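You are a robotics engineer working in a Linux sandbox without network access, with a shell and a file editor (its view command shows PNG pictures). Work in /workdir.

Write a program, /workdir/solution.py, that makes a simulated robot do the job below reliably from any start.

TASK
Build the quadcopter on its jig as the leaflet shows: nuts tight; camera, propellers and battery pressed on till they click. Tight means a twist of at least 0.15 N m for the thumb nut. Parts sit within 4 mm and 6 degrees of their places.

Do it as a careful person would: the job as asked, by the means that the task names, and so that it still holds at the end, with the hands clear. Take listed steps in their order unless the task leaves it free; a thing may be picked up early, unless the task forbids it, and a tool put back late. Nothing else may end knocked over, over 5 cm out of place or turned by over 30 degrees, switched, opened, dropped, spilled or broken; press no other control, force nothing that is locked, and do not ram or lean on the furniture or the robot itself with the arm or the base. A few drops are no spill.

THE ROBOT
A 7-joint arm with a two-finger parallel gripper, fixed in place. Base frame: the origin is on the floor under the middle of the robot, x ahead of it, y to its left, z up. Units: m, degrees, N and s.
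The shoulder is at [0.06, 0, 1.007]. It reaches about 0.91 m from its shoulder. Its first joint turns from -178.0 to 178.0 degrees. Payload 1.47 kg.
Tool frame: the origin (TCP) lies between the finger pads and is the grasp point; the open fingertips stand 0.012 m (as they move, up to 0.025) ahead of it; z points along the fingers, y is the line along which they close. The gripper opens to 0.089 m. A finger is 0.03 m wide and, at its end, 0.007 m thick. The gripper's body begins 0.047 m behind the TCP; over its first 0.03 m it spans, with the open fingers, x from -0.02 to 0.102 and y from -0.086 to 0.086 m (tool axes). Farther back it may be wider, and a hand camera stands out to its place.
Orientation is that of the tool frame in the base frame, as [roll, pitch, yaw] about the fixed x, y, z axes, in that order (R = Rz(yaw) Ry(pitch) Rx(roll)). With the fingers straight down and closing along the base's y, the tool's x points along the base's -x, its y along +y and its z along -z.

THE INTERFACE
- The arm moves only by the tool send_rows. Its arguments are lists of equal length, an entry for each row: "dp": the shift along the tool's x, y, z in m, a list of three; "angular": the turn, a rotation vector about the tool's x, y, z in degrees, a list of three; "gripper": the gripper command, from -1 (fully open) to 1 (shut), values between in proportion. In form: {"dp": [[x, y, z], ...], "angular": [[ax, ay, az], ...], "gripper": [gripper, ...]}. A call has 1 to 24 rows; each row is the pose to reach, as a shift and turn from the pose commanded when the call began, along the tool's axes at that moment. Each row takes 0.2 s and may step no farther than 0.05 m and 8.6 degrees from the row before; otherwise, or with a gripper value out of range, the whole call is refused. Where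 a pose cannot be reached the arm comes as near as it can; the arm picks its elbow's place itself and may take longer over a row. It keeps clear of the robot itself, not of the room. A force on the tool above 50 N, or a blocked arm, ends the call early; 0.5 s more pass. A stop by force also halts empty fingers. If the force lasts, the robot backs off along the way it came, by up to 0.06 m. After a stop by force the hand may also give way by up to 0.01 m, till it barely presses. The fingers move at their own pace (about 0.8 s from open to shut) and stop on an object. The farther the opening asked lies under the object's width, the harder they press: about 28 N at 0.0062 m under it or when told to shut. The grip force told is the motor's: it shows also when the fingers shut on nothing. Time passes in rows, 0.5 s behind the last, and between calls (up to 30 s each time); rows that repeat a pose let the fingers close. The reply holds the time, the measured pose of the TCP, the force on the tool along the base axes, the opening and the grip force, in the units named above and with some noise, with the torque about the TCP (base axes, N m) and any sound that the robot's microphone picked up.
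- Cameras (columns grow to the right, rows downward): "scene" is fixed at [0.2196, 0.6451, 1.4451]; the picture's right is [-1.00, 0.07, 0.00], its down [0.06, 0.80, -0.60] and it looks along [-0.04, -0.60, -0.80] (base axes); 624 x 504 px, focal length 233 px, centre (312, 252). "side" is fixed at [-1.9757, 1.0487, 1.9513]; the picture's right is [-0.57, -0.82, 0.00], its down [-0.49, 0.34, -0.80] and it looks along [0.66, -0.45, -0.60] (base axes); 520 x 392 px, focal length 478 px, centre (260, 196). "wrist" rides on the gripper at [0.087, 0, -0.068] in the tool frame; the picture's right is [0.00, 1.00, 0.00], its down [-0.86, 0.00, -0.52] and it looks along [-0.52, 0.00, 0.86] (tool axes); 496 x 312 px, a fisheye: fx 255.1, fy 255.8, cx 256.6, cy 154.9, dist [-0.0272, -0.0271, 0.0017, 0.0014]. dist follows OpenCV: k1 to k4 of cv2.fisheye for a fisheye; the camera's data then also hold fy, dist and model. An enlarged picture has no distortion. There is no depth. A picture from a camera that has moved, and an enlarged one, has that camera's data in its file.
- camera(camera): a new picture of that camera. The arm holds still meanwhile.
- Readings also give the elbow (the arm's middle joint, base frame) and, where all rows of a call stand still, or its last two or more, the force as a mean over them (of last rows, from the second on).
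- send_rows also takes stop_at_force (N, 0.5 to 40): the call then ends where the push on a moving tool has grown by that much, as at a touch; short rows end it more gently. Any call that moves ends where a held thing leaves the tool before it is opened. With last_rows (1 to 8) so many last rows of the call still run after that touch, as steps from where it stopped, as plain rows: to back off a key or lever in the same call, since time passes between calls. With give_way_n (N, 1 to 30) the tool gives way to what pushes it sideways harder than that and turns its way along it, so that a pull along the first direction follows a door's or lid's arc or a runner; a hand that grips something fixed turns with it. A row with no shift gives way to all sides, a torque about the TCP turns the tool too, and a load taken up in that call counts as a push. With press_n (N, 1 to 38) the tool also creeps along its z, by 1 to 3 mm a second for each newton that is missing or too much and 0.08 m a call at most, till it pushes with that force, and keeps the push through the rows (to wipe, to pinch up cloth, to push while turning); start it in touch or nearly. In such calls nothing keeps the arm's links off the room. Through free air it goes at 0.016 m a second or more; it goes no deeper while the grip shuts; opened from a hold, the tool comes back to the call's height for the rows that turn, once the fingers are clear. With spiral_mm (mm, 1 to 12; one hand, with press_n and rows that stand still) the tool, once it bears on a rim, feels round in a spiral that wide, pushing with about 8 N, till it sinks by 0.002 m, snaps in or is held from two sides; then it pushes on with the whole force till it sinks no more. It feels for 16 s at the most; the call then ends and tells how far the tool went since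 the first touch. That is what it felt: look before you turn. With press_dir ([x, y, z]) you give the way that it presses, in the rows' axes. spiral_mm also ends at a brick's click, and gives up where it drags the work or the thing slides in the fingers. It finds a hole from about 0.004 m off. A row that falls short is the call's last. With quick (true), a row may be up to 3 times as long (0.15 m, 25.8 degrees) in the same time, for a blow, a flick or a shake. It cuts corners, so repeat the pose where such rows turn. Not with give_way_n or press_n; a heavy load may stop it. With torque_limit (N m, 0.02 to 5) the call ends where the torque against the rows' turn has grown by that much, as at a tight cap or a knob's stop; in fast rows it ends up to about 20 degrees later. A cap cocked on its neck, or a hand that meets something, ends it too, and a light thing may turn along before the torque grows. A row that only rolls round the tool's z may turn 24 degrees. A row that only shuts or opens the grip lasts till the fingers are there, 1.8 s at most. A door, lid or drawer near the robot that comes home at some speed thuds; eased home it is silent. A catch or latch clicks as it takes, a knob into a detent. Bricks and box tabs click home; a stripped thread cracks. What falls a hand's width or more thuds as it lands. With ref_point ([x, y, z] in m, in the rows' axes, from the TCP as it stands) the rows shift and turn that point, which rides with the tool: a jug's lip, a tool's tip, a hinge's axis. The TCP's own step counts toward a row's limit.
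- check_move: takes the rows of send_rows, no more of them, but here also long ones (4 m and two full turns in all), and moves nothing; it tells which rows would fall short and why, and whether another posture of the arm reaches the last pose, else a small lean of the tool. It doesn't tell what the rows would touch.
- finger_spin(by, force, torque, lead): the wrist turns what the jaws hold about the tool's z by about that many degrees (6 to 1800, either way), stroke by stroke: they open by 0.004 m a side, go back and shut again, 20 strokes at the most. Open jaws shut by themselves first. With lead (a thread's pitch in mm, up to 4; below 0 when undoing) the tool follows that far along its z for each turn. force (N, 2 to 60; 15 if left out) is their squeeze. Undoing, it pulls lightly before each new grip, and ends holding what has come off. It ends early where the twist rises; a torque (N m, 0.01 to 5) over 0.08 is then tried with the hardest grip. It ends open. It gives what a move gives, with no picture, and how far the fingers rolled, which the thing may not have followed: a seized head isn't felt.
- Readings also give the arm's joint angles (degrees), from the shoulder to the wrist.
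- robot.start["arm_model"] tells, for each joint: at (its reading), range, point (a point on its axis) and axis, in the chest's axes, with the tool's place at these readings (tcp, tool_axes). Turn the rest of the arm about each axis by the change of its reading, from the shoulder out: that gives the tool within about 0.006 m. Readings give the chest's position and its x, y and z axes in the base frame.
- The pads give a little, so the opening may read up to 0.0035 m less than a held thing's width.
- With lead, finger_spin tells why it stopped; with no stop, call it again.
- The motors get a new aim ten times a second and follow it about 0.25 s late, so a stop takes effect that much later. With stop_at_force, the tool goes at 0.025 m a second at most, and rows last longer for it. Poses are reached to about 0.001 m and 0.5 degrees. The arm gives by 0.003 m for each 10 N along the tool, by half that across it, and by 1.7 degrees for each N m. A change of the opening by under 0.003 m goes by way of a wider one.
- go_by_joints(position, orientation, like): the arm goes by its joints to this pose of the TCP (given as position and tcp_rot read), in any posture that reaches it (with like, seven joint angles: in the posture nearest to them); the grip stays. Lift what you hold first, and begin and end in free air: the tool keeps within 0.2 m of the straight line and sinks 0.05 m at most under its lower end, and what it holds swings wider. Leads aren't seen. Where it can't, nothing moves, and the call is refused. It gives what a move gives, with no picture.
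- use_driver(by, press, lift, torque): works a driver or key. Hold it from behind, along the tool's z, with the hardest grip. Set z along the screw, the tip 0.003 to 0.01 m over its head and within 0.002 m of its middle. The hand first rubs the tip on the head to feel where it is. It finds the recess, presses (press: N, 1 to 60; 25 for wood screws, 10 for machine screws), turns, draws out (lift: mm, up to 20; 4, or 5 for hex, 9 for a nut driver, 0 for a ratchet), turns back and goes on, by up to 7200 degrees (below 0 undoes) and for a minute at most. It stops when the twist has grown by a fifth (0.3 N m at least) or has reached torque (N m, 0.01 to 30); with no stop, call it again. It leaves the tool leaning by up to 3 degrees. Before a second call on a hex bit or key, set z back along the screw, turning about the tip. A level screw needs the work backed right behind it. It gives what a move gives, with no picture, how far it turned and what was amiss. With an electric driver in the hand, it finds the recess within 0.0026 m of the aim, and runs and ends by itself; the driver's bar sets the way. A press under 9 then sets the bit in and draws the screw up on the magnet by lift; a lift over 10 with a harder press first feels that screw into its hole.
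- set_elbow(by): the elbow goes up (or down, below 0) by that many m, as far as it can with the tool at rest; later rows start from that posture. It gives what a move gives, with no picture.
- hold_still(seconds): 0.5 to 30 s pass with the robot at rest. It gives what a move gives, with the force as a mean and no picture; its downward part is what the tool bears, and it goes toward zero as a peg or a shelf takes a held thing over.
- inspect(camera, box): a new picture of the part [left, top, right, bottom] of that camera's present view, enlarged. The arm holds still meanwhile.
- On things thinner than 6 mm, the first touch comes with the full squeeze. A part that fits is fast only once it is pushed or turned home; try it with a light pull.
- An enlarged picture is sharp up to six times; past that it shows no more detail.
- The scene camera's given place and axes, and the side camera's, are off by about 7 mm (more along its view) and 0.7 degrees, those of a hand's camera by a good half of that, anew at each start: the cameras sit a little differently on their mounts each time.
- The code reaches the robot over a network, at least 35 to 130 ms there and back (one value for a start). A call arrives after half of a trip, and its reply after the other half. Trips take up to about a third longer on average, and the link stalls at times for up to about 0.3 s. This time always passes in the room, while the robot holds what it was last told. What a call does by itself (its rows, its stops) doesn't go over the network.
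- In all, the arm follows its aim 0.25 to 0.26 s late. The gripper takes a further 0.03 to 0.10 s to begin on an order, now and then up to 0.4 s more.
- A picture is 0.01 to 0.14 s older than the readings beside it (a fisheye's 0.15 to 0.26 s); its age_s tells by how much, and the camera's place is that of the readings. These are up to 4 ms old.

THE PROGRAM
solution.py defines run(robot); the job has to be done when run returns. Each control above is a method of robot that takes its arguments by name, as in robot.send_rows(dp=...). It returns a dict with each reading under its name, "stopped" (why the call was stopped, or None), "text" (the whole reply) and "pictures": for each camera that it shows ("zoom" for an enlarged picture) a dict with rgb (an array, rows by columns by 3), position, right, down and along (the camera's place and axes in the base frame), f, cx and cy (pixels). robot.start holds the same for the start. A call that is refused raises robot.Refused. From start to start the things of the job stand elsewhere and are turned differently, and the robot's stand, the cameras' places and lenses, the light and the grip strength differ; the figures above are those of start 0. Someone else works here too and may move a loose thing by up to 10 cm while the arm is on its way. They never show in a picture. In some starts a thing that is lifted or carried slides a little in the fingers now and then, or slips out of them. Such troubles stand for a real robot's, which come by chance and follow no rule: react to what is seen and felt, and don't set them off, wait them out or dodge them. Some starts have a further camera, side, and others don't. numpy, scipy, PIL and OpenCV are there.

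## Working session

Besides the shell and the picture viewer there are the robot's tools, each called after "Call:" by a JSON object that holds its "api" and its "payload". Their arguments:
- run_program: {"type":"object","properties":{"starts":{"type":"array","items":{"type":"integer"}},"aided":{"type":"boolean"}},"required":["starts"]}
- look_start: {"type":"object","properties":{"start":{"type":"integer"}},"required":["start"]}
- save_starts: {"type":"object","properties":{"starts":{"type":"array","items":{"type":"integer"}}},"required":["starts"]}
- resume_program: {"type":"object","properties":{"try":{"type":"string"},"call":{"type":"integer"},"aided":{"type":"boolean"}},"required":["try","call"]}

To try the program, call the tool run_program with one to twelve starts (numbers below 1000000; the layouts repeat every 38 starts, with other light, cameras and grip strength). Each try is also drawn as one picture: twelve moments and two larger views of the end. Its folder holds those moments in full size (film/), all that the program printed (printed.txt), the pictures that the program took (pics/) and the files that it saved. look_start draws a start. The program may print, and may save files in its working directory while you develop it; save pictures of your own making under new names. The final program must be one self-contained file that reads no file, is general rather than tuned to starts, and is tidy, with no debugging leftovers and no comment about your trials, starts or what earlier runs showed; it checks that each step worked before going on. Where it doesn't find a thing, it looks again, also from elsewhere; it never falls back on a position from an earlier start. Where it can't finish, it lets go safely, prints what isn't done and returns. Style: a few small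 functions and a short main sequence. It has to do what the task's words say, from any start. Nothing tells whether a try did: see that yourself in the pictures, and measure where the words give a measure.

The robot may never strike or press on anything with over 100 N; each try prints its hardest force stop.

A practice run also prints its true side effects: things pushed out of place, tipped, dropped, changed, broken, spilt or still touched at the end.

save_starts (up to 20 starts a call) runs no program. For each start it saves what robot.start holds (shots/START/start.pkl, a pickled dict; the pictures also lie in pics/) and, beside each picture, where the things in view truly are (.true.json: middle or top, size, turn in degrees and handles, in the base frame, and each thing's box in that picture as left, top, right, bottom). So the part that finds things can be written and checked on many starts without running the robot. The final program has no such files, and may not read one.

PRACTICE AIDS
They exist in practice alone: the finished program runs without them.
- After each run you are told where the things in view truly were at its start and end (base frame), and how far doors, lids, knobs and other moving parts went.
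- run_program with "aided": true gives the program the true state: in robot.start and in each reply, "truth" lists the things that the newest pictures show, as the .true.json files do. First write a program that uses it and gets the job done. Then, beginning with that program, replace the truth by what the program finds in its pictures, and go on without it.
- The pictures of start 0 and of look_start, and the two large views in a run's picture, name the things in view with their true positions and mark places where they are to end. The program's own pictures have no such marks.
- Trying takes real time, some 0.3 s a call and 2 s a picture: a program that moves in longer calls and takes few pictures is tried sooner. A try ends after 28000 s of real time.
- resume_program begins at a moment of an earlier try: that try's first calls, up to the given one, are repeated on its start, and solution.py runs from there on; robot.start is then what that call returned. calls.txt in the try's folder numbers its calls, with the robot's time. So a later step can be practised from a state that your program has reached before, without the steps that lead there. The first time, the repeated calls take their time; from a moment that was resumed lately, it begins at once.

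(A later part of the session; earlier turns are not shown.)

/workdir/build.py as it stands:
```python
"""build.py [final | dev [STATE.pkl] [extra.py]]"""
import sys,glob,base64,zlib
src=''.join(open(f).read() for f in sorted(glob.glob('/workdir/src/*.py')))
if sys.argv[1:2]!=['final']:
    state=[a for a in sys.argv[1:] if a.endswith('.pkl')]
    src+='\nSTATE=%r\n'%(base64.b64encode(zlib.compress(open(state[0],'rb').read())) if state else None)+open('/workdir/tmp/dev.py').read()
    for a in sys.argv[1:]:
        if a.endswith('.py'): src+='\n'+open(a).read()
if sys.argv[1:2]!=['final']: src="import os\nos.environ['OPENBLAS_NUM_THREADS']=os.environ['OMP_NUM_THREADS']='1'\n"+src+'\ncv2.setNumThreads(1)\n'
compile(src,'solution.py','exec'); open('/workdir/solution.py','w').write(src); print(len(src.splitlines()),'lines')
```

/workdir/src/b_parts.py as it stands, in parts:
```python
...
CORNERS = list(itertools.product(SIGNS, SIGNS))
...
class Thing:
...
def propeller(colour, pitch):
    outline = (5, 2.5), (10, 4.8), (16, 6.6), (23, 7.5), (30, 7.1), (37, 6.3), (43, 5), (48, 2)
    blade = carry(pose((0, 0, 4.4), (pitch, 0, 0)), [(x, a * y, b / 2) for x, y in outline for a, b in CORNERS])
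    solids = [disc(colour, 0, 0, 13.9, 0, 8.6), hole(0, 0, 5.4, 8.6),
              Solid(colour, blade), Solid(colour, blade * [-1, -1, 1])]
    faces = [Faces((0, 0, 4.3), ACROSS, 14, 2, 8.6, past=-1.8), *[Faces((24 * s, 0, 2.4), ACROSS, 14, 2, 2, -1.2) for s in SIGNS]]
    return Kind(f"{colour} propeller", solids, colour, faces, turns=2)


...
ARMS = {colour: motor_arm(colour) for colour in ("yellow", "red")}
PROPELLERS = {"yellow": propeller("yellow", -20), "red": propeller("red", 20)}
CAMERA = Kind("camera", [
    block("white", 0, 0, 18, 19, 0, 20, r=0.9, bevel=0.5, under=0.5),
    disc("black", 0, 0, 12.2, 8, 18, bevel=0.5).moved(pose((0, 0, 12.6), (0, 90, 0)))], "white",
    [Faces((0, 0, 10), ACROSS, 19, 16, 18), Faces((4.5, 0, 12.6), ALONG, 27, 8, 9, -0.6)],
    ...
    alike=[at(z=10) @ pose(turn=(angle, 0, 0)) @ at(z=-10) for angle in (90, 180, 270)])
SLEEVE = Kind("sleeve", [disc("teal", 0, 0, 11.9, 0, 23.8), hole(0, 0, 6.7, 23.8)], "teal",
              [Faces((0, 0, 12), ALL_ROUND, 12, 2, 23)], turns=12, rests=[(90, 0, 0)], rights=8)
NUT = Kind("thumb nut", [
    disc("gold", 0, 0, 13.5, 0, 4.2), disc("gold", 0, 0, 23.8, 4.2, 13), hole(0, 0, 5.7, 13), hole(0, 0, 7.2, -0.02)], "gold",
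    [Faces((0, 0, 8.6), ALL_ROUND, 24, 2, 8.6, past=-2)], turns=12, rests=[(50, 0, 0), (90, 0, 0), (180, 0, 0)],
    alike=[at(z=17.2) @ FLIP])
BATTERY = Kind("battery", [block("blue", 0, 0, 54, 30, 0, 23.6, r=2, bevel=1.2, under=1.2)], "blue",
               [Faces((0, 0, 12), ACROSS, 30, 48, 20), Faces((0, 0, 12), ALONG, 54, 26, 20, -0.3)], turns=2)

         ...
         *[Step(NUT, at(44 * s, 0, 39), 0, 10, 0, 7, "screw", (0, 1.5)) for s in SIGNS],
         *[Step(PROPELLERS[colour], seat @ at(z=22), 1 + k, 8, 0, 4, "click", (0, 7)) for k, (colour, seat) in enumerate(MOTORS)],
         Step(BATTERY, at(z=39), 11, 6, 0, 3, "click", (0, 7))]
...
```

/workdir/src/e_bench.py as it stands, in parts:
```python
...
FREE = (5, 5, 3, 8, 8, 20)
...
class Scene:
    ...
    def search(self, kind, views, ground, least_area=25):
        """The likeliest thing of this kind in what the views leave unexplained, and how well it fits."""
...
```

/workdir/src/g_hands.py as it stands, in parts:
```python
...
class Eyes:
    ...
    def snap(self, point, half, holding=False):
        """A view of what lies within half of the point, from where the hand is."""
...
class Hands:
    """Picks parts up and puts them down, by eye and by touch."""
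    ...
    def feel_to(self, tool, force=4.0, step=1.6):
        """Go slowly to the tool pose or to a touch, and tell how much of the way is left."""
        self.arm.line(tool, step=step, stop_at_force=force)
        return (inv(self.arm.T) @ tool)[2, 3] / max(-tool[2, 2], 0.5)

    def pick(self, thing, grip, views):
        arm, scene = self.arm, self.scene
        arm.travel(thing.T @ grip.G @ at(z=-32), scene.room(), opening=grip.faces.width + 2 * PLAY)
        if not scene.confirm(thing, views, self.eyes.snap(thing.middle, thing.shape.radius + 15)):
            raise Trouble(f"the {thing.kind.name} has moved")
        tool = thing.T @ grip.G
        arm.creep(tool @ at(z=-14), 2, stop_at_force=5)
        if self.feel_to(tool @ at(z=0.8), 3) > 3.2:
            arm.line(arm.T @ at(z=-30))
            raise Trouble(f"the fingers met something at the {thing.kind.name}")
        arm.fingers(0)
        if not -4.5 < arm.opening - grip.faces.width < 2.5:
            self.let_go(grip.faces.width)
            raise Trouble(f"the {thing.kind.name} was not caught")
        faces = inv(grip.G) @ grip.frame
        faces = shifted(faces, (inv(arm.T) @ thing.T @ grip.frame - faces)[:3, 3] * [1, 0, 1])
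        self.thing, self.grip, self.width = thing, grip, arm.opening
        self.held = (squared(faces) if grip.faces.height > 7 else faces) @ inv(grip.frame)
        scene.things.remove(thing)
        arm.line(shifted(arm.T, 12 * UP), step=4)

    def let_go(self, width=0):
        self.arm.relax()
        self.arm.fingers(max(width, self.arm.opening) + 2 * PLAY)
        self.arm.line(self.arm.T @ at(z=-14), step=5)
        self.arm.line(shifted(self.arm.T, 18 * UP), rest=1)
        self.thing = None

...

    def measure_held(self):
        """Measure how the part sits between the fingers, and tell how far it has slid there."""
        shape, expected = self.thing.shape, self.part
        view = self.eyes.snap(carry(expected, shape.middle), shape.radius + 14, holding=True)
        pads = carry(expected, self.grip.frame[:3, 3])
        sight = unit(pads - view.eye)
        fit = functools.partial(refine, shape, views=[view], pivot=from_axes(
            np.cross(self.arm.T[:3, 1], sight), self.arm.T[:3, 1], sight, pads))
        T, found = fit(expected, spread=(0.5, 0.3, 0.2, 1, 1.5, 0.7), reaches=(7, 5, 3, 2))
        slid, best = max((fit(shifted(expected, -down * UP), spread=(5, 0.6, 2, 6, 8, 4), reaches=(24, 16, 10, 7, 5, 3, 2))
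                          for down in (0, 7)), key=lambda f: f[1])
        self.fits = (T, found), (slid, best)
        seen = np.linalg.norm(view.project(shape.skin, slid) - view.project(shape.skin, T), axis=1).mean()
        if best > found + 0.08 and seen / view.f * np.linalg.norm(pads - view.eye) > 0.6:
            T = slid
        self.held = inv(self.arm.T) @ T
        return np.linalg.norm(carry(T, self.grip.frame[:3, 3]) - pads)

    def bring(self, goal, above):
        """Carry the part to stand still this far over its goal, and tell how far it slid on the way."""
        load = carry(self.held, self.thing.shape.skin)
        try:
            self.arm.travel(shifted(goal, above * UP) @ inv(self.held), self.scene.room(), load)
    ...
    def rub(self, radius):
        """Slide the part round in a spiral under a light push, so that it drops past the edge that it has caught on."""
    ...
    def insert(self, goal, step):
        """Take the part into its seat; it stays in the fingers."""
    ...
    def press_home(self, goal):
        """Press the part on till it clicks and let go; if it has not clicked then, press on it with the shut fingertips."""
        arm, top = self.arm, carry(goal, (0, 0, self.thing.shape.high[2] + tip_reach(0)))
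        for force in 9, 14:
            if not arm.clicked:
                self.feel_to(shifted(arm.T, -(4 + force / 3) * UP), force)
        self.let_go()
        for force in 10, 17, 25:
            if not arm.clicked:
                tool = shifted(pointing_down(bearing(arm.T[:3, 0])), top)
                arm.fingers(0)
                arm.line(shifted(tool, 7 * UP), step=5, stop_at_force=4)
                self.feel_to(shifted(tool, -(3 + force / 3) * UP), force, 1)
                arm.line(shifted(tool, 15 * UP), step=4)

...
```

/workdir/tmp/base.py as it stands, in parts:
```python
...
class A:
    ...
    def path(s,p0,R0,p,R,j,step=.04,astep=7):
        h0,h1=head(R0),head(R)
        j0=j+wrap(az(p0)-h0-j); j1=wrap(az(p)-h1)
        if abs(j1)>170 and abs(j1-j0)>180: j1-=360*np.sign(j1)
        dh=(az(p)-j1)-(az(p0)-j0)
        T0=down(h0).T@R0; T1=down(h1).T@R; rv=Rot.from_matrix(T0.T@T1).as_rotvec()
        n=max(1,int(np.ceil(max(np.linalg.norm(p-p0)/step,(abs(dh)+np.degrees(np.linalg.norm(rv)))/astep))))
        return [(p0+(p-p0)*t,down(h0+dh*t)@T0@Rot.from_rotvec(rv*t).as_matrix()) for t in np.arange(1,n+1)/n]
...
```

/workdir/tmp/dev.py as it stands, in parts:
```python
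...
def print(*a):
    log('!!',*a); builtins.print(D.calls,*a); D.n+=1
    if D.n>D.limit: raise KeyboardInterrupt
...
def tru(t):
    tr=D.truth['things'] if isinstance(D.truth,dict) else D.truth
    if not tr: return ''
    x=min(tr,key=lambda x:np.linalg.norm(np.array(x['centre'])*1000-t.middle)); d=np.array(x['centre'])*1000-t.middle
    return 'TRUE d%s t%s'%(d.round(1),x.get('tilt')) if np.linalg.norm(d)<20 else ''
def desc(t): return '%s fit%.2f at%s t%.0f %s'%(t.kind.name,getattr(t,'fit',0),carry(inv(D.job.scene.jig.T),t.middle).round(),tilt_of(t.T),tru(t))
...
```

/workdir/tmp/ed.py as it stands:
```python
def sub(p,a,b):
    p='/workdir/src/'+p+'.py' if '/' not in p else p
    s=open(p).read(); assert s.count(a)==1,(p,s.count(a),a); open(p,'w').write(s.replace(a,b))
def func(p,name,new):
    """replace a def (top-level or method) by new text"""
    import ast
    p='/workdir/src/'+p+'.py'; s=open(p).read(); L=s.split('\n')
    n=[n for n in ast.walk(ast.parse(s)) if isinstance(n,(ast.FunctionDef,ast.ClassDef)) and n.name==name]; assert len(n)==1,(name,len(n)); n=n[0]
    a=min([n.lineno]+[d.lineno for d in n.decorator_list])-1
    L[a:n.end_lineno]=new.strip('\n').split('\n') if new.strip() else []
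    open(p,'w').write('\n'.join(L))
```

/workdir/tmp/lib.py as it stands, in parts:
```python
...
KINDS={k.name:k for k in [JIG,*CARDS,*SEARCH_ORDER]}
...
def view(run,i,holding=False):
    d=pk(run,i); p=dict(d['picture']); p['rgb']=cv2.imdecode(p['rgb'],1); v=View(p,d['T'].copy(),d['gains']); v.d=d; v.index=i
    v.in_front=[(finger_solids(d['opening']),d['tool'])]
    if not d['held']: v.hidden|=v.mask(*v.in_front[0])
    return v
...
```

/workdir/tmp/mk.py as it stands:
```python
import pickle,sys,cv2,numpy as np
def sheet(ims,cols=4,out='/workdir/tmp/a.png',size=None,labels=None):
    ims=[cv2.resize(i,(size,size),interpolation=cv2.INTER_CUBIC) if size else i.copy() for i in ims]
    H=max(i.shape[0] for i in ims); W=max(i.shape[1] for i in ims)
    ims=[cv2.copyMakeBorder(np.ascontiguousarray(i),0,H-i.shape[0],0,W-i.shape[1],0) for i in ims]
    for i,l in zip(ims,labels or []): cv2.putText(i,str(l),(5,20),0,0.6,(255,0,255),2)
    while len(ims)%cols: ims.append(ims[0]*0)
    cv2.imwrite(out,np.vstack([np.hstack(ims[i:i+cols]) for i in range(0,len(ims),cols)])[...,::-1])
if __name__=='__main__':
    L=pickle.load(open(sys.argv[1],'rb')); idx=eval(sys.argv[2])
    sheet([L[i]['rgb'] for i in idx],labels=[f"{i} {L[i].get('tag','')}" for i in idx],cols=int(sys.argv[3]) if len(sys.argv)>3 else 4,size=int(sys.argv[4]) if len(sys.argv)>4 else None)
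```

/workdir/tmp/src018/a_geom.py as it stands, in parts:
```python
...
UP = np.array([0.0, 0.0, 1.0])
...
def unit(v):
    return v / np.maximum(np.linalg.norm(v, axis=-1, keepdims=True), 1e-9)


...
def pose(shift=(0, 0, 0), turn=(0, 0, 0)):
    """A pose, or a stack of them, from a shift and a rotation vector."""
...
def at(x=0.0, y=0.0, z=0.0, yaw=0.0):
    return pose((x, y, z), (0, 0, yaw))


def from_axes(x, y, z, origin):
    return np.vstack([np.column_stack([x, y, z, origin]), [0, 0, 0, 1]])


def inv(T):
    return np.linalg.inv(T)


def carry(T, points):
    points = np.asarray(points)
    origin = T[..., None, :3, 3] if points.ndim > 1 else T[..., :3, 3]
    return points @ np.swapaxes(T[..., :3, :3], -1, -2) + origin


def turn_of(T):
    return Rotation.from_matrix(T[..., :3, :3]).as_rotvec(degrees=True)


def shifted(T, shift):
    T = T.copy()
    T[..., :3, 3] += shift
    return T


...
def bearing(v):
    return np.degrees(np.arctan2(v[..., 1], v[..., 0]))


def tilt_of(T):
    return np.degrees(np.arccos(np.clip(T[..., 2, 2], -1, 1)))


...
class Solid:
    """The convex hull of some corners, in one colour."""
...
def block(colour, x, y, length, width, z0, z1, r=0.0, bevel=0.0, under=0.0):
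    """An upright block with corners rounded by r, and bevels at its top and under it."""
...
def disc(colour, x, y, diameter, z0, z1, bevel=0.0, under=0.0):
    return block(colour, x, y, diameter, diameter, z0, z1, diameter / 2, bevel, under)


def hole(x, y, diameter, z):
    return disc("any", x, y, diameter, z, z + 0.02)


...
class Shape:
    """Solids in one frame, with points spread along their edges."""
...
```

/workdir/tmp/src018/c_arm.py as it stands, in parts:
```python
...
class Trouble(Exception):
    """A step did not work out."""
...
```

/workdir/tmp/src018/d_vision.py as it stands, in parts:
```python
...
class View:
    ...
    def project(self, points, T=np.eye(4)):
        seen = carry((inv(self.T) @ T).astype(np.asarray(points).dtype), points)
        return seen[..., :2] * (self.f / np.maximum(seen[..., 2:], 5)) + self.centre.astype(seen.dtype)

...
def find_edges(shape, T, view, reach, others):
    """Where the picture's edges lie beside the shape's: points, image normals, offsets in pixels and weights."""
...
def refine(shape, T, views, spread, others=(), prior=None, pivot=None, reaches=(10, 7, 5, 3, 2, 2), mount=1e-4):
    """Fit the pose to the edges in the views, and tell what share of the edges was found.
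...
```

View /workdir/tmp/a.png

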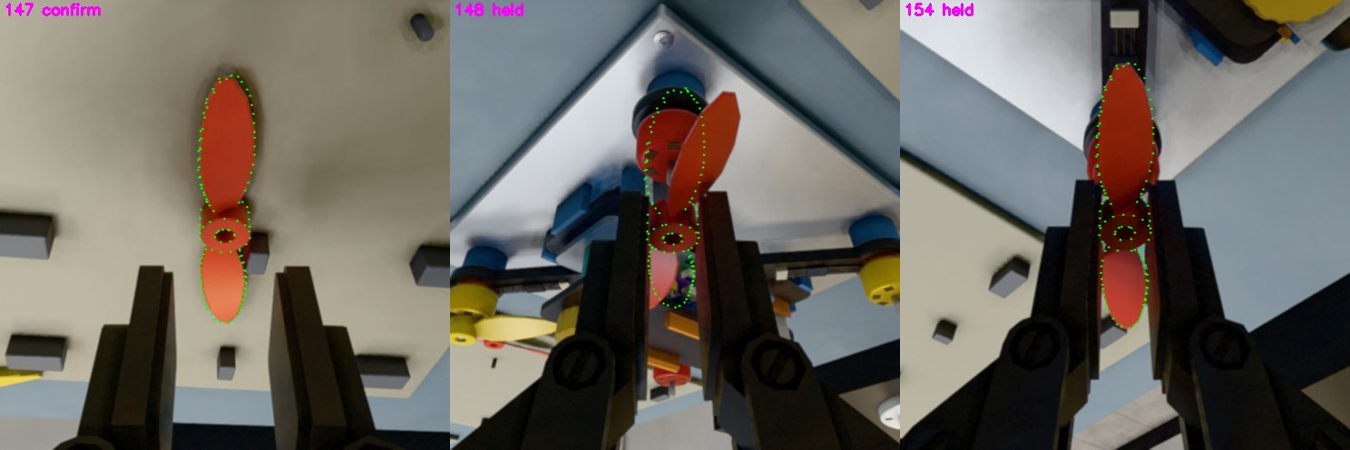

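```bash
cd /workdir && cat > tmp/held2.py <<'E'
import sys,glob,re,numpy as np,collections
st=collections.defaultdict(list)
for r in sorted(sum([glob.glob('/workdir/runs/%s_start*'%n) for n in sys.argv[1:]],[])):
    cur=None
    for l in open(r+'/out.txt'):
        m=re.match(r'\s*\d+\s+[\d.]+ pick (.*?) (w\d+) m\S+ drop\S+ (pitch\S+ roll\S+)',l)
        if m: cur=m[1].replace('yellow ','').replace('red ','')[:9]+' '+m[2]
        m=re.match(r'\s*(\d+)\s+[\d.]+ held (\d+) (\S+)\s+\| (\S+) d\[(.*?)\] r\[(.*?)\] \| (\S+) d\[(.*?)\]',l)
        if m:
            d=np.array(m[8].split(),float); st[cur].append((float(m[4]),float(m[7]),d@[-.74,0,.67],d@[.67,0,.74],float(m[7])>float(m[4])+.08))
for k,v in sorted(st.items()):
    v=np.array(v); print('%-14s n%3d found %.2f slid %.2f along %.1f±%.1f across %.1f±%.1f taken %d  low %s'%(k,len(v),*np.median(v[:,:2],0),np.median(v[:,2]),v[:,2].std(),np.median(v[:,3]),v[:,3].std(),v[:,4].sum(),np.sort(v[:,:2].max(1))[:4]))
E
python tmp/held2.py 018 020; sed -n '/^def block/,/^class Shape/p' src/a_geom.py | head -40
```

```text
battery w30    n 16 found 0.55 slid 0.61 along 1.8±0.8 across -0.0±0.8 taken 7  low [0.49 0.52 0.55 0.6 ]
battery w54    n  2 found 0.57 slid 0.56 along 1.4±0.3 across 0.4±0.4 taken 0  low [0.58 0.63]
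bottom pl w5   n  3 found 0.88 slid 0.87 along 0.0±0.3 across 0.2±0.4 taken 0  low [0.86 0.88 0.9 ]
bottom pl w58  n 14 found 0.78 slid 0.78 along 0.1±0.4 across 0.2±0.2 taken 0  low [0.75 0.76 0.77 0.77]
camera w19     n 25 found 0.31 slid 0.33 along -0.2±1.2 across -0.1±0.5 taken 4  low [0.29 0.29 0.3  0.31]
camera w27     n  3 found 0.36 slid 0.43 along -0.3±0.4 across 0.1±0.3 taken 1  low [0.39 0.43 0.51]
clamp pla w34  n  6 found 0.88 slid 0.86 along -0.0±0.4 across 0.1±0.5 taken 0  low [0.83 0.87 0.89 0.9 ]
clamp pla w44  n 14 found 0.78 slid 0.80 along -0.0±0.8 across 0.2±0.5 taken 2  low [0.73 0.73 0.76 0.76]
flight co w41  n 17 found 0.79 slid 0.80 along -0.3±0.3 across 0.0±0.2 taken 0  low [0.77 0.77 0.78 0.79]
motor arm w14  n 84 found 0.75 slid 0.76 along 0.1±0.5 across 0.1±0.6 taken 2  low [0.62 0.63 0.65 0.66]
motor arm w24  n  9 found 0.71 slid 0.72 along -0.1±0.6 across -0.2±0.3 taken 0  low [0.55 0.65 0.67 0.69]
propeller w14  n 53 found 0.81 slid 0.83 along 1.0±1.3 across 0.1±0.4 taken 2  low [0.42 0.71 0.72 0.75]
sleeve w12     n 42 found 0.53 slid 0.68 along 2.6±0.8 across -0.2±0.3 taken 31  low [0.25 0.35 0.49 0.49]
speed con w41  n 17 found 0.85 slid 0.85 along -0.0±0.2 across -0.1±0.2 taken 0  low [0.82 0.83 0.84 0.84]
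thumb nut w24  n 68 found 0.62 slid 0.69 along 0.8±0.8 across -0.1±0.5 taken 23  low [0.54 0.55 0.59 0.6 ]
top plate w42  n 17 found 0.87 slid 0.87 along 0.1±0.4 across 0.1±0.3 taken 0  low [0.77 0.85 0.85 0.86]
def block(colour, x, y, length, width, z0, z1, r=0.0, bevel=0.0, under=0.0):
    """An upright block with corners rounded by r, and bevels at its top and under it."""
    count = 32 if r > 8 else 24 if r > 2.6 else 12
    a = (np.arange(count) + 0.5) * 2 * math.pi / count
    way = np.column_stack([np.cos(a), np.sin(a)]) / math.cos(0.75 * math.pi / count)
    corners = []
    for z, inset in ((z0, under), (z0 + under, 0), (z1 - bevel, 0), (z1, bevel)):
        arc = max(r - inset, 0)
        ring = np.sign(way) * (np.array([length, width]) / 2 - inset - arc) + arc * way
        corners += [(x + u, y + v, z) for u, v in ring]
    return Solid(colour, corners)


def disc(colour, x, y, diameter, z0, z1, bevel=0.0, under=0.0):
    return block(colour, x, y, diameter, diameter, z0, z1, diameter / 2, bevel, under)


def hole(x, y, diameter, z):
    return disc("any", x, y, diameter, z, z + 0.02)


def patch(colour, outline, z):
    return Solid(colour, [(x, y, z + dz) for x, y in outline for dz in (0, 0.03)])


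def first_hit(solids, origin, rays):
    """How far along each unit ray the first solid lies, and which one it is (-1 for none)."""
    depth, index = np.full(len(rays), np.inf), np.full(len(rays), -1)
    for k, solid in enumerate(solids):
        to = solid.middle - origin
        near = np.flatnonzero((rays @ to) ** 2 > to @ to - solid.radius ** 2)
        if len(near):
            slope = rays[near] @ solid.planes[:, :3].T
            t = -(solid.planes @ [*origin, 1]) / np.where(slope == 0, 1e-12, slope)
            enter = np.where(slope < 0, t, 0).max(1)
            hit = (enter < np.where(slope < 0, np.inf, t).min(1)) & (enter < depth[near])
            depth[near[hit]], index[near[hit]] = enter[hit], k
    return depth, index
```

```bash
cd /workdir && cat > tmp/fitm.py <<'E'
exec(open('/workdir/tmp/lib.py').read())
import glob
def collect(name,most=16):
    sets=[]
    for r in sorted(glob.glob('runs/020_start*'))+sorted(glob.glob('runs/018_start*')):
        L=open(r+'/out.txt').read().splitlines(); r=r.split('/')[1]; n=0
        for i,l in enumerate(L):
            m=re.search(r'find %s .*\[(\d+), (\d+)\]'%name,l)
            if m and n<2 and len(sets)<most:
                c=next((re.search(r'confirm True (\d+)',x) for x in L[i:i+12] if 'confirm' in x),None)
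                if not c: continue
                vs=[view(r,int(k)) for k in (m[1],m[2],c[1])]; tcp=vs[2].d['tool'][:3,3]
                T=min([t[1] for t in vs[2].d['things'] if t[0]==name and t[2]],key=lambda T:np.linalg.norm(T[:3,3]-tcp))
                if carry(inv(vs[2].d['things'][0][1]),T[:3,3])[2]<20: sets.append((vs,T)); n+=1
    return sets
def ev(sets,make,P,show=False):
    sh=Shape(make(*P)); res=[];fs=[];zs=[]
    for vs,T in sets:
        T,f=refine(sh,T,vs,FREE,reaches=(5,3,2,2)); fs.append(f); o=[];w=[]
        for v in vs:
            p,n,off,me=find_edges(sh,T,v,3,v.in_front); o+=list(off*np.linalg.norm(T[:3,3]-v.eye)/v.f); w+=list(me)
        o,w=np.array(o),np.array(w); res.append(np.sum(w*np.minimum(np.abs(o),.6))/w.sum())
        z=carry(inv(vs[2].d['things'][0][1]),T[:3,3])[2]
        if tilt_of(T)<3: zs.append(min((z+8,z+2,z),key=abs))
    if show: print(P,'found %.3f res %.3f'%(np.mean(fs),np.mean(res)),'z %.2f'%np.median(zs),flush=True)
    return np.mean(res)
def opt(name,make,P,steps,rounds=2):
    sets=collect(name); print(name,len(sets)); best=ev(sets,make,P,True)
    for rnd in range(rounds):
        for k,d in enumerate(steps):
            for s in (1,-1) if d else ():
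                moved=False
                while True:
                    Q=list(P); Q[k]=round(Q[k]+s*d,2)
                    try: e=ev(sets,make,Q)
                    except Exception: break
                    if e<best-.0007: best,P,moved=e,Q,True
                    else: break
                if moved: break
    ev(sets,make,P,True)
def prop(colour,pitch):
    def make(hub,H,hl,zb,p,sweep,th,w0,w1,w2,w3,w4,w5,w6,w7,tip):
        outline=(5,w0),(10,w1),(16,w2),(23,w3),(30,w4),(37,w5),(43,w6),(tip,w7)
        blade=carry(at(yaw=sweep)@pose((0,0,zb),(p,0,0)),[(x,a*y,b*th/2) for x,y in outline for a,b in CORNERS])
        return [disc(colour,0,0,hub,0,H),hole(0,0,hl,H),Solid(colour,blade),Solid(colour,blade*[-1,-1,1])]
    return make,[13.9,8.6,5.4,4.4,pitch,pitch*.11,1,2.5,4.8,6.6,7.5,7.1,6.3,5,2,48],[.3,.3,.3,.3,2,0,.3,.5,.3,.3,.3,.3,.3,.3,.4,.3]
w=sys.argv[1]
if w=='a':
    opt('sleeve',lambda d,h,i,z:[disc("teal",0,0,d,z,h),hole(0,0,i,h)],[11.9,23.8,6.7,0],[.15,.2,.2,0])
    opt('thumb nut',lambda c,z,d,h,i,b,u:[disc("gold",0,0,c,0,z),disc("gold",0,0,d,z,h,bevel=b,under=u),hole(0,0,i,h),hole(0,0,7.2,-0.02)],[13.5,4.2,23.8,13,5.7,0,0],[.3,.3,.2,.2,.2,0,0])
    opt('camera',lambda l,w,h,r,b,u,d,x,z,lb:[block("white",0,0,l,w,0,h,r=r,bevel=b,under=u),disc("black",0,0,d,8,x,bevel=lb).moved(pose((0,0,z),(0,90,0)))],[18,19,20,.9,.5,.5,12.2,18,12.6,.5],[.2,.2,.2,.4,.25,.25,.2,.3,.3,.25])
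else:
    opt('red propeller',*prop('red',20)); opt('yellow propeller',*prop('yellow',-20))
E
(OMP_NUM_THREADS=1 python tmp/fitm.py a > tmp/fa.txt 2>&1 &  OMP_NUM_THREADS=1 python tmp/fitm.py b > tmp/fb.txt 2>&1; wait); cat tmp/fa.txt tmp/fb.txt; sed -n '/^class Shape/,$p' src/a_geom.py
```

```text
sleeve 16
[11.9, 23.8, 6.7, 0] found 0.819 res 0.163 z -0.48
[11.6, 23.8, 6.5, 0] found 0.844 res 0.138 z -0.38
thumb nut 16
[13.5, 4.2, 23.8, 13, 5.7, 0, 0] found 0.742 res 0.201 z -0.65
[13.2, 4.8, 23.8, 13, 5.7, 0, 0] found 0.761 res 0.192 z -0.55
camera 16
[18, 19, 20, 0.9, 0.5, 0.5, 12.2, 18, 12.6, 0.5] found 0.774 res 0.167 z 0.75
[18, 19, 19.8, 1.3, 0.0, 0.75, 12.4, 18, 12.9, 0.75] found 0.876 res 0.122 z 0.48
red propeller 16
[13.9, 8.6, 5.4, 4.4, 20, 2.2, 1, 2.5, 4.8, 6.6, 7.5, 7.1, 6.3, 5, 2, 48] found 0.870 res 0.240 z 0.24
[13.9, 8.3, 5.4, 4.4, 22, 2.2, 1, 2.5, 4.8, 6.6, 7.5, 7.1, 6.3, 5.3, 2.4, 48] found 0.874 res 0.222 z 0.27
yellow propeller 16
[13.9, 8.6, 5.4, 4.4, -20, -2.2, 1, 2.5, 4.8, 6.6, 7.5, 7.1, 6.3, 5, 2, 48] found 0.874 res 0.237 z 0.34
[13.9, 8.3, 5.4, 4.4, -22, -2.2, 0.7, 2.5, 4.8, 6.6, 7.5, 7.1, 6.6, 5.3, 2.4, 48] found 0.880 res 0.221 z 0.52
class Shape:
    """Solids in one frame, with points spread along their edges."""
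    WAYS = unit(np.array([w for w in itertools.product(range(-2, 3), repeat=3) if max(map(abs, w)) == 2], float))

    def __init__(self, solids):
        self.solids = solids
        self.colours = np.array([COLOURS.index(s.colour) for s in solids] + [0])
        self.corners = np.vstack([s.corners for s in solids])
        self.low, self.high = self.corners.min(0), self.corners.max(0)
        self.middle = (self.low + self.high) / 2
        self.radius = np.linalg.norm(self.corners - self.middle, axis=1).max()
        edges = np.vstack([s.edges for s in solids])
        length = np.linalg.norm(edges[:, 1] - edges[:, 0], axis=1)
        reach = np.cumsum(length)
        marks = np.arange(0.3, reach[-1], math.sqrt(self.radius) / 5)
        k = np.searchsorted(reach, marks)
        self.along = unit(edges[k, 1] - edges[k, 0])
        self.points = edges[k, 1] - self.along * (reach[k] - marks)[:, None]
        self.normals = edges[k, 2:]
        _, few = np.unique(np.round(self.points / 3), axis=0, return_index=True)
        self.skin = self.points[few]
        self.pairs = np.zeros((len(self.WAYS), 2, 96, 3), np.float32)
        self.pair_colours = np.zeros((len(self.WAYS), 96), int)

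    def outline(self, eye):
        """The edge points seen from the eye: index, outward direction, and the colours inside and outside."""
        to = self.points - eye
        facing = np.einsum("nij,nj->ni", self.normals, to) < 0
        sharp = np.sum(self.normals[:, 0] * self.normals[:, 1], 1) < 0.8
        k = np.flatnonzero((facing[:, 0] != facing[:, 1]) | (facing[:, 0] & sharp))
        out = unit(np.cross(self.along[k], to[k]))
        out *= np.sign(np.sum(out * self.normals[k].sum(1), 1))[:, None]
        depth, hit = first_hit(self.solids, eye, unit(np.vstack([to[k] - 0.15 * out, to[k] + 0.15 * out])))
        inside, outside = self.colours[hit].reshape(2, -1)
        seen = depth[len(k):] > np.linalg.norm(to[k], axis=1) - 0.6
        seen &= (np.abs(np.sum(self.along[k] * unit(to[k]), 1)) < 0.97) & (inside + outside > 0)
        seen &= (inside != outside) | (inside != COLOURS.index("black"))
        flip = inside == 0
        out[flip] *= -1
        return k[seen], out[seen], np.where(flip, outside, inside)[seen], np.where(flip, 0, outside)[seen]

    def pairs_from(self, eyes):
        """For each eye, pairs of points on both sides of the colour borders, and the colour on the inner side."""
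        ways = np.argmax((eyes - self.middle) @ self.WAYS.T, 1)
        for way in set(ways[self.pair_colours[ways, 0] == 0]):
            eye = self.middle + (200 + 3 * self.radius) * self.WAYS[way]
            k, out, inside, outside = self.outline(eye)
            pick = np.flatnonzero(inside != outside)
            pick = pick[np.arange(96) * 37 % 96 * len(pick) // 96]
            points, out, inside = self.points[k[pick]], out[pick], inside[pick]
            span = (0.12 + np.arange(96) * 0.618 % 1 * 0.4) * math.sqrt(self.radius)
            for side, sign in enumerate((-1, 1)):
                _, hit = first_hit(self.solids, eye, unit(points + sign * span[:, None] * out - eye))
                fitting = (self.colours[hit] == inside) == (sign < 0)
                self.pairs[way, side] = points + sign * np.where(fitting, span, 0.6)[:, None] * out
            self.pair_colours[way] = inside
        return ways
```

```bash
cd /workdir && python - <<'E'
import sys; sys.path.insert(0,'tmp')
from ed import *
sub('b_parts','''(43, 5), (48, 2)
    blade = carry(pose((0, 0, 4.4), (pitch, 0, 0)), [(x, a * y, b / 2) for x, y in outline for a, b in CORNERS])
    solids = [disc(colour, 0, 0, 13.9, 0, 8.6), hole(0, 0, 5.4, 8.6),''','''(43, 5.3), (48, 2.4)
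    blade = carry(at(z=4.4, yaw=pitch / 10) @ pose(turn=(pitch, 0, 0)), [(x, a * y, b / 2) for x, y in outline for a, b in CORNERS])
    solids = [disc(colour, 0, 0, 13.9, 0, 8.3), hole(0, 0, 5.4, 8.3),''')
sub('b_parts','propeller("yellow", -20), "red": propeller("red", 20)','propeller("yellow", -22), "red": propeller("red", 22)')
sub('b_parts','''0, 20, r=0.9, bevel=0.5, under=0.5),
    disc("black", 0, 0, 12.2, 8, 18, bevel=0.5).moved(pose((0, 0, 12.6), (0, 90, 0)))]''','''0, 19.8, r=1.3, under=0.75),
    disc("black", 0, 0, 12.4, 8, 18, bevel=0.75).moved(pose((0, 0, 12.9), (0, 90, 0)))]''')
sub('b_parts','disc("teal", 0, 0, 11.9, 0, 23.8), hole(0, 0, 6.7, 23.8)','disc("teal", 0, 0, 11.6, 0, 23.8), hole(0, 0, 6.5, 23.8)')
sub('b_parts','disc("gold", 0, 0, 13.5, 0, 4.2), disc("gold", 0, 0, 23.8, 4.2, 13)','disc("gold", 0, 0, 13.2, 0, 4.6), disc("gold", 0, 0, 23.8, 4.6, 13)')
sub('b_parts','''[block("blue", 0, 0, 54, 30, 0, 23.6, r=2, bevel=1.2, under=1.2)], "blue",
               [''','''[
    block("blue", 0, 0, 54, 29.7, 1.3, 23.7, r=2.6, bevel=1.7, under=0.2), block("blue", 0, 0, 44, 20, 0, 1.3)], "blue",
    [''')
func('g_hands','measure_held','''
    def measure_held(self):
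        """Measure how the part sits between the fingers, where it may have slid or swivelled, and tell how far it slid."""
        shape, expected, spot = self.thing.shape, self.part, self.grip.faces.middle
        view = self.eyes.snap(carry(expected, shape.middle), shape.radius + 14, holding=True)
        pads = carry(expected, spot)
        sight = unit(pads - view.eye)
        fit = functools.partial(refine, shape, views=[view], pivot=from_axes(
            np.cross(self.arm.T[:3, 1], sight), self.arm.T[:3, 1], sight, pads))
        T, found = fit(expected, spread=(0.5, 0.3, 0.2, 1, 1.5, 0.7), reaches=(7, 5, 3, 2))
        starts = [shifted(expected, -down * UP) for down in (0, 4, 8)]
        if self.grip.faces.length < 10 and len(self.thing.kind.twins) < 3:
            starts += [expected @ at(*spot, yaw) @ inv(at(*spot)) for yaw in (-24, -16, -8, 8, 16, 24)]
        fits = [fit(start, spread=(5, 0.6, 1, 6, 8, 4), reaches=(24, 16, 10, 7, 5, 3, 2)) for start in starts]
        slid, best = max(fits, key=lambda f: f[1] - 0.015 * np.linalg.norm(carry(f[0], spot) - pads))
        self.fits = (T, found), (slid, best)
        seen = np.linalg.norm(view.project(shape.skin, slid) - view.project(shape.skin, T), axis=1).mean()
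        if best > found + 0.08 and seen / view.f * np.linalg.norm(pads - view.eye) > 0.6:
            T = slid
        self.held = inv(self.arm.T) @ T
        return np.linalg.norm(carry(T, spot) - pads)
''')
E
cat > tmp/held3.py <<'E'
exec(open('/workdir/tmp/lib.py').read())
import glob,collections,types
st=collections.defaultdict(list)
for r in sorted(glob.glob('runs/%s_start*'%sys.argv[1])):
    r=r.split('/')[1]
    for m in re.finditer(r' held (\d+) (\S+).*?(?:TRUE d\[(.*?)\].*)?\n',open('runs/'+r+'/out.txt').read()):
        v=view(r,int(m[1])); name,H=v.d['held']; k=KINDS[name]
        if not re.search(sys.argv[2],name): continue
        h=Hands.__new__(Hands); h.arm=types.SimpleNamespace(T=v.d['tool']); h.eyes=types.SimpleNamespace(snap=lambda *a,**k:v); h.thing=Thing(k,None); h.held=H
        f=min(k.faces,key=lambda f:abs(f.width-v.d['opening'])*5+np.linalg.norm(carry(H,f.middle)-(0,0,20))); h.grip=types.SimpleNamespace(faces=f)
        s=h.measure_held(); (T,a),(S,b)=h.fits; d=carry(inv(h.arm.T)@S,f.middle)-carry(H,f.middle); rot=turn_of(h.held@inv(H))
        taken=np.allclose(h.part,S); st[name.split()[-1]+' %d'%f.width].append((a,b,d@[-.74,0,.67],d@[.67,0,.74],taken))
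        if s>1.3 or np.abs(rot).max()>4: print(r,m[1],name,'%.2f %.2f old %s new %.2f'%(a,b,m[2],s),d.round(1),rot.round(1))
for k,v in sorted(st.items()):
    v=np.array(v); print('%-14s n%3d found %.2f slid %.2f along %.1f±%.1f across %.1f±%.1f taken %d  low %s'%(k,len(v),*np.median(v[:,:2],0),np.median(v[:,2]),v[:,2].std(),np.median(v[:,3]),v[:,3].std(),v[:,4].sum(),np.sort(v[:,:2].max(1))[:4]))
E
export OMP_NUM_THREADS=1; (python tmp/held3.py 018 . > tmp/fa.txt 2>&1 & python tmp/held3.py 020 . > tmp/fb.txt 2>&1; wait); grep -v ' found ' tmp/fa.txt; cat tmp/fb.txt
```

```text
018_start13 37 camera 0.53 0.69 old 0.17 new 4.27 [-3.7 -0.2  2.1] [-1.9 -7.4 -2.2]
018_start16 102 camera 0.32 0.71 old 1.09 new 0.33 [ 0.2  0.  -0.3] [ 7.1  0.3 -0.2]
018_start17 92 clamp plate 0.64 0.89 old 3.44 new 3.55 [-0.9 -0.1  3.4] [-0.1 -2.4 -0.2]
018_start2 133 thumb nut 0.15 0.52 old 2.07 new 1.88 [-1.3 -0.  -1.3] [-0.1 -4.  -0.3]
018_start3 37 bottom plate 0.83 0.85 old 0.28 new 0.28 [0.5 0.1 0.3] [ 0.2 -4.3  1.4]
020_start12 175 battery 0.47 0.62 old 0.47 new 1.81 [ 1.2 -0.4  1.3] [-3.3  9.4 -3. ]
020_start18 148 red propeller 0.37 0.74 old 0.42 new 0.78 [-0.5 -0.2 -0.5] [ 5.2 -2.  15.9]
020_start18 164 battery 0.55 0.75 old 0.58 new 1.22 [0.3 0.8 0.8] [3.1 7.9 3. ]
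020_start4 99 camera 0.17 0.37 old 1.55 new 1.43 [ 1.2 -0.1  0.8] [-0.  -0.1  0.6]
020_start5 171 yellow propeller 0.61 0.75 old 0.48 new 0.60 [ 0.3 -0.4 -0.4] [11.2 -1.5  0.6]
020_start6 138 thumb nut 0.17 0.57 old 1.91 new 1.65 [-1.4 -0.  -0.9] [-0.5 -1.4  0.1]
020_start6 167 red propeller 0.84 0.87 old 1.41 new 1.53 [-0.9  0.  -1.5] [ 0.  -1.   0.7]
020_start7 40 yellow propeller 0.58 0.73 old 0.66 new 0.73 [ 0.5 -0.4  0.4] [-6.9 -4.3 -1.8]
arm 14         n 36 found 0.74 slid 0.75 along 0.1±0.6 across 0.2±0.6 taken 1  low [0.62 0.63 0.65 0.68]
arm 24         n  4 found 0.72 slid 0.72 along -0.2±0.1 across -0.1±0.2 taken 0  low [0.66 0.69 0.75 0.76]
battery 30     n 14 found 0.64 slid 0.69 along -0.3±0.7 across -0.3±0.4 taken 1  low [0.57 0.58 0.62 0.65]
battery 54     n  2 found 0.51 slid 0.68 along 0.1±0.2 across 1.3±0.5 taken 2  low [0.62 0.75]
camera 19      n 13 found 0.39 slid 0.47 along 0.0±0.8 across 0.1±0.7 taken 1  low [0.35 0.35 0.37 0.4 ]
camera 27      n  1 found 0.38 slid 0.44 along 0.1±0.0 across 0.3±0.0 taken 0  low [0.44]
controller 41  n 16 found 0.83 slid 0.83 along -0.1±0.2 across -0.0±0.2 taken 0  low [0.77 0.77 0.78 0.79]
nut 24         n 26 found 0.62 slid 0.65 along -0.0±0.3 across -0.1±0.5 taken 1  low [0.56 0.57 0.57 0.59]
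plate 33       n  1 found 0.96 slid 0.96 along 0.1±0.0 across 0.2±0.0 taken 0  low [0.96]
plate 42       n  8 found 0.87 slid 0.87 along 0.1±0.2 across 0.2±0.2 taken 0  low [0.77 0.85 0.85 0.87]
plate 44       n  9 found 0.79 slid 0.80 along 0.1±0.3 across 0.3±0.3 taken 1  low [0.73 0.74 0.76 0.77]
plate 58       n  8 found 0.77 slid 0.78 along 0.1±0.3 across 0.2±0.3 taken 0  low [0.75 0.77 0.77 0.78]
propeller 14   n 46 found 0.82 slid 0.84 along 0.1±0.4 across -0.1±0.4 taken 3  low [0.72 0.73 0.74 0.75]
sleeve 12      n 20 found 0.60 slid 0.62 along 0.4±0.7 across -0.3±0.4 taken 0  low [0.41 0.43 0.48 0.54]
```

```bash
cd /workdir && python - <<'E'
import sys; sys.path.insert(0,'tmp')
from ed import *
sub('g_hands','''        for force in 9, 14:
            if not arm.clicked:
                self.feel_to(shifted(arm.T, -(4 + force / 3) * UP), force)
''','''        for radius, force in (0, 9), (0, 14), (2.2, 12):
            if radius and not arm.clicked:
                self.rub(radius)
            if not arm.clicked:
                self.feel_to(shifted(arm.T, -(4 + force / 3) * UP), force)
''')
sub('g_hands','''        if not -4.5 < arm.opening - grip.faces.width < 2.5:
            self.let_go(grip.faces.width)
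            raise Trouble(f"the {thing.kind.name} was not caught")
        faces = inv(grip.G) @ grip.frame
''','''        faces = inv(grip.G) @ grip.frame
        if not -4.5 < arm.opening - grip.faces.width < 2.5 + abs(faces[1, 2]) * min(grip.faces.height, 16):
            self.let_go(grip.faces.width)
            raise Trouble(f"the {thing.kind.name} was not caught")
''')
sub('/workdir/tmp/dev.py',"""return 'TRUE d%s t%s'%(d.round(1),x.get('tilt')) if""","""return 'TRUE d%s t%s y%.0f'%(d.round(1),x.get('tilt'),(x['yaw']-bearing(t.T[:3,0])+45)%90-45) if""")
E
python build.py && python -c "import solution" && timeout 500 python tmp/fake.py 020_start4 2 0.03 2>&1 | tail -2 | cut -c1-150; tmp/lg 020_start5 150 | grep -B3 -A6 'lowered False' | grep -v -E 'left|confirm'
```

```text
2094 lines
pick battery w30 m1.34 drop0.0 pitch0 roll0 tip[0. 0. 6.]
calls 589 time 1114.1000000000004
 763 1315.9 rub (np.float64(3.0),) [-1.5  1.1  0.2]
 764 1317.5 lowered False 8.9
 766 1319.3 held 152 0.03  | 0.82 d[-0. -0.  0.] r[ 0.  -0.1  0.3] | 0.85 d[-1.5  0.   1.6] r[ 1.6 -0.9  0.4] TRUE d[0.5 0.7 0.4] t0
 774 1330.0 rub (1.6,) [ 0.6 -0.2 -0.8]
 778 1336.3 rub (np.float64(2.3),) [ 0.9  0.1 -2.3]
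--
 814 1395.8 rub (np.float64(3.0),) [-0.6  0.2 -2.1]
 815 1397.4 lowered False 4.1
 818 1400.4 held 159 0.02  | 0.81 d[-0.  0.  0.] r[ 0.   0.  -0.1] | 0.81 d[-0.4 -0.   0.4] r[-0.9 -0.1 -0.2] TRUE d[ 0.4 -0.3  0.1] t0
 823 1408.7 lowered True 0.8
 823 1408.7 inserted [-0.44  0.47  0.82] [-0.1 -0.2 -0. ]
 826 1412.0 BUILT red propeller [ 0.  0. -0.] [-0.  0. -0.] TRUE d[0.5 0.  1.1] t0
 826 1412.0 ==== STEP 16 red propeller real 2246 cpu 79 mem 551
```

```bash
cd /workdir && sed -i 's/1 + k, 8, 0, 4, "click"/1 + k, 8, 0, 5, "click"/' src/b_parts.py && python build.py && grep -c '8, 0, 5, "click"' solution.py
```

```text
2094 lines
1
```

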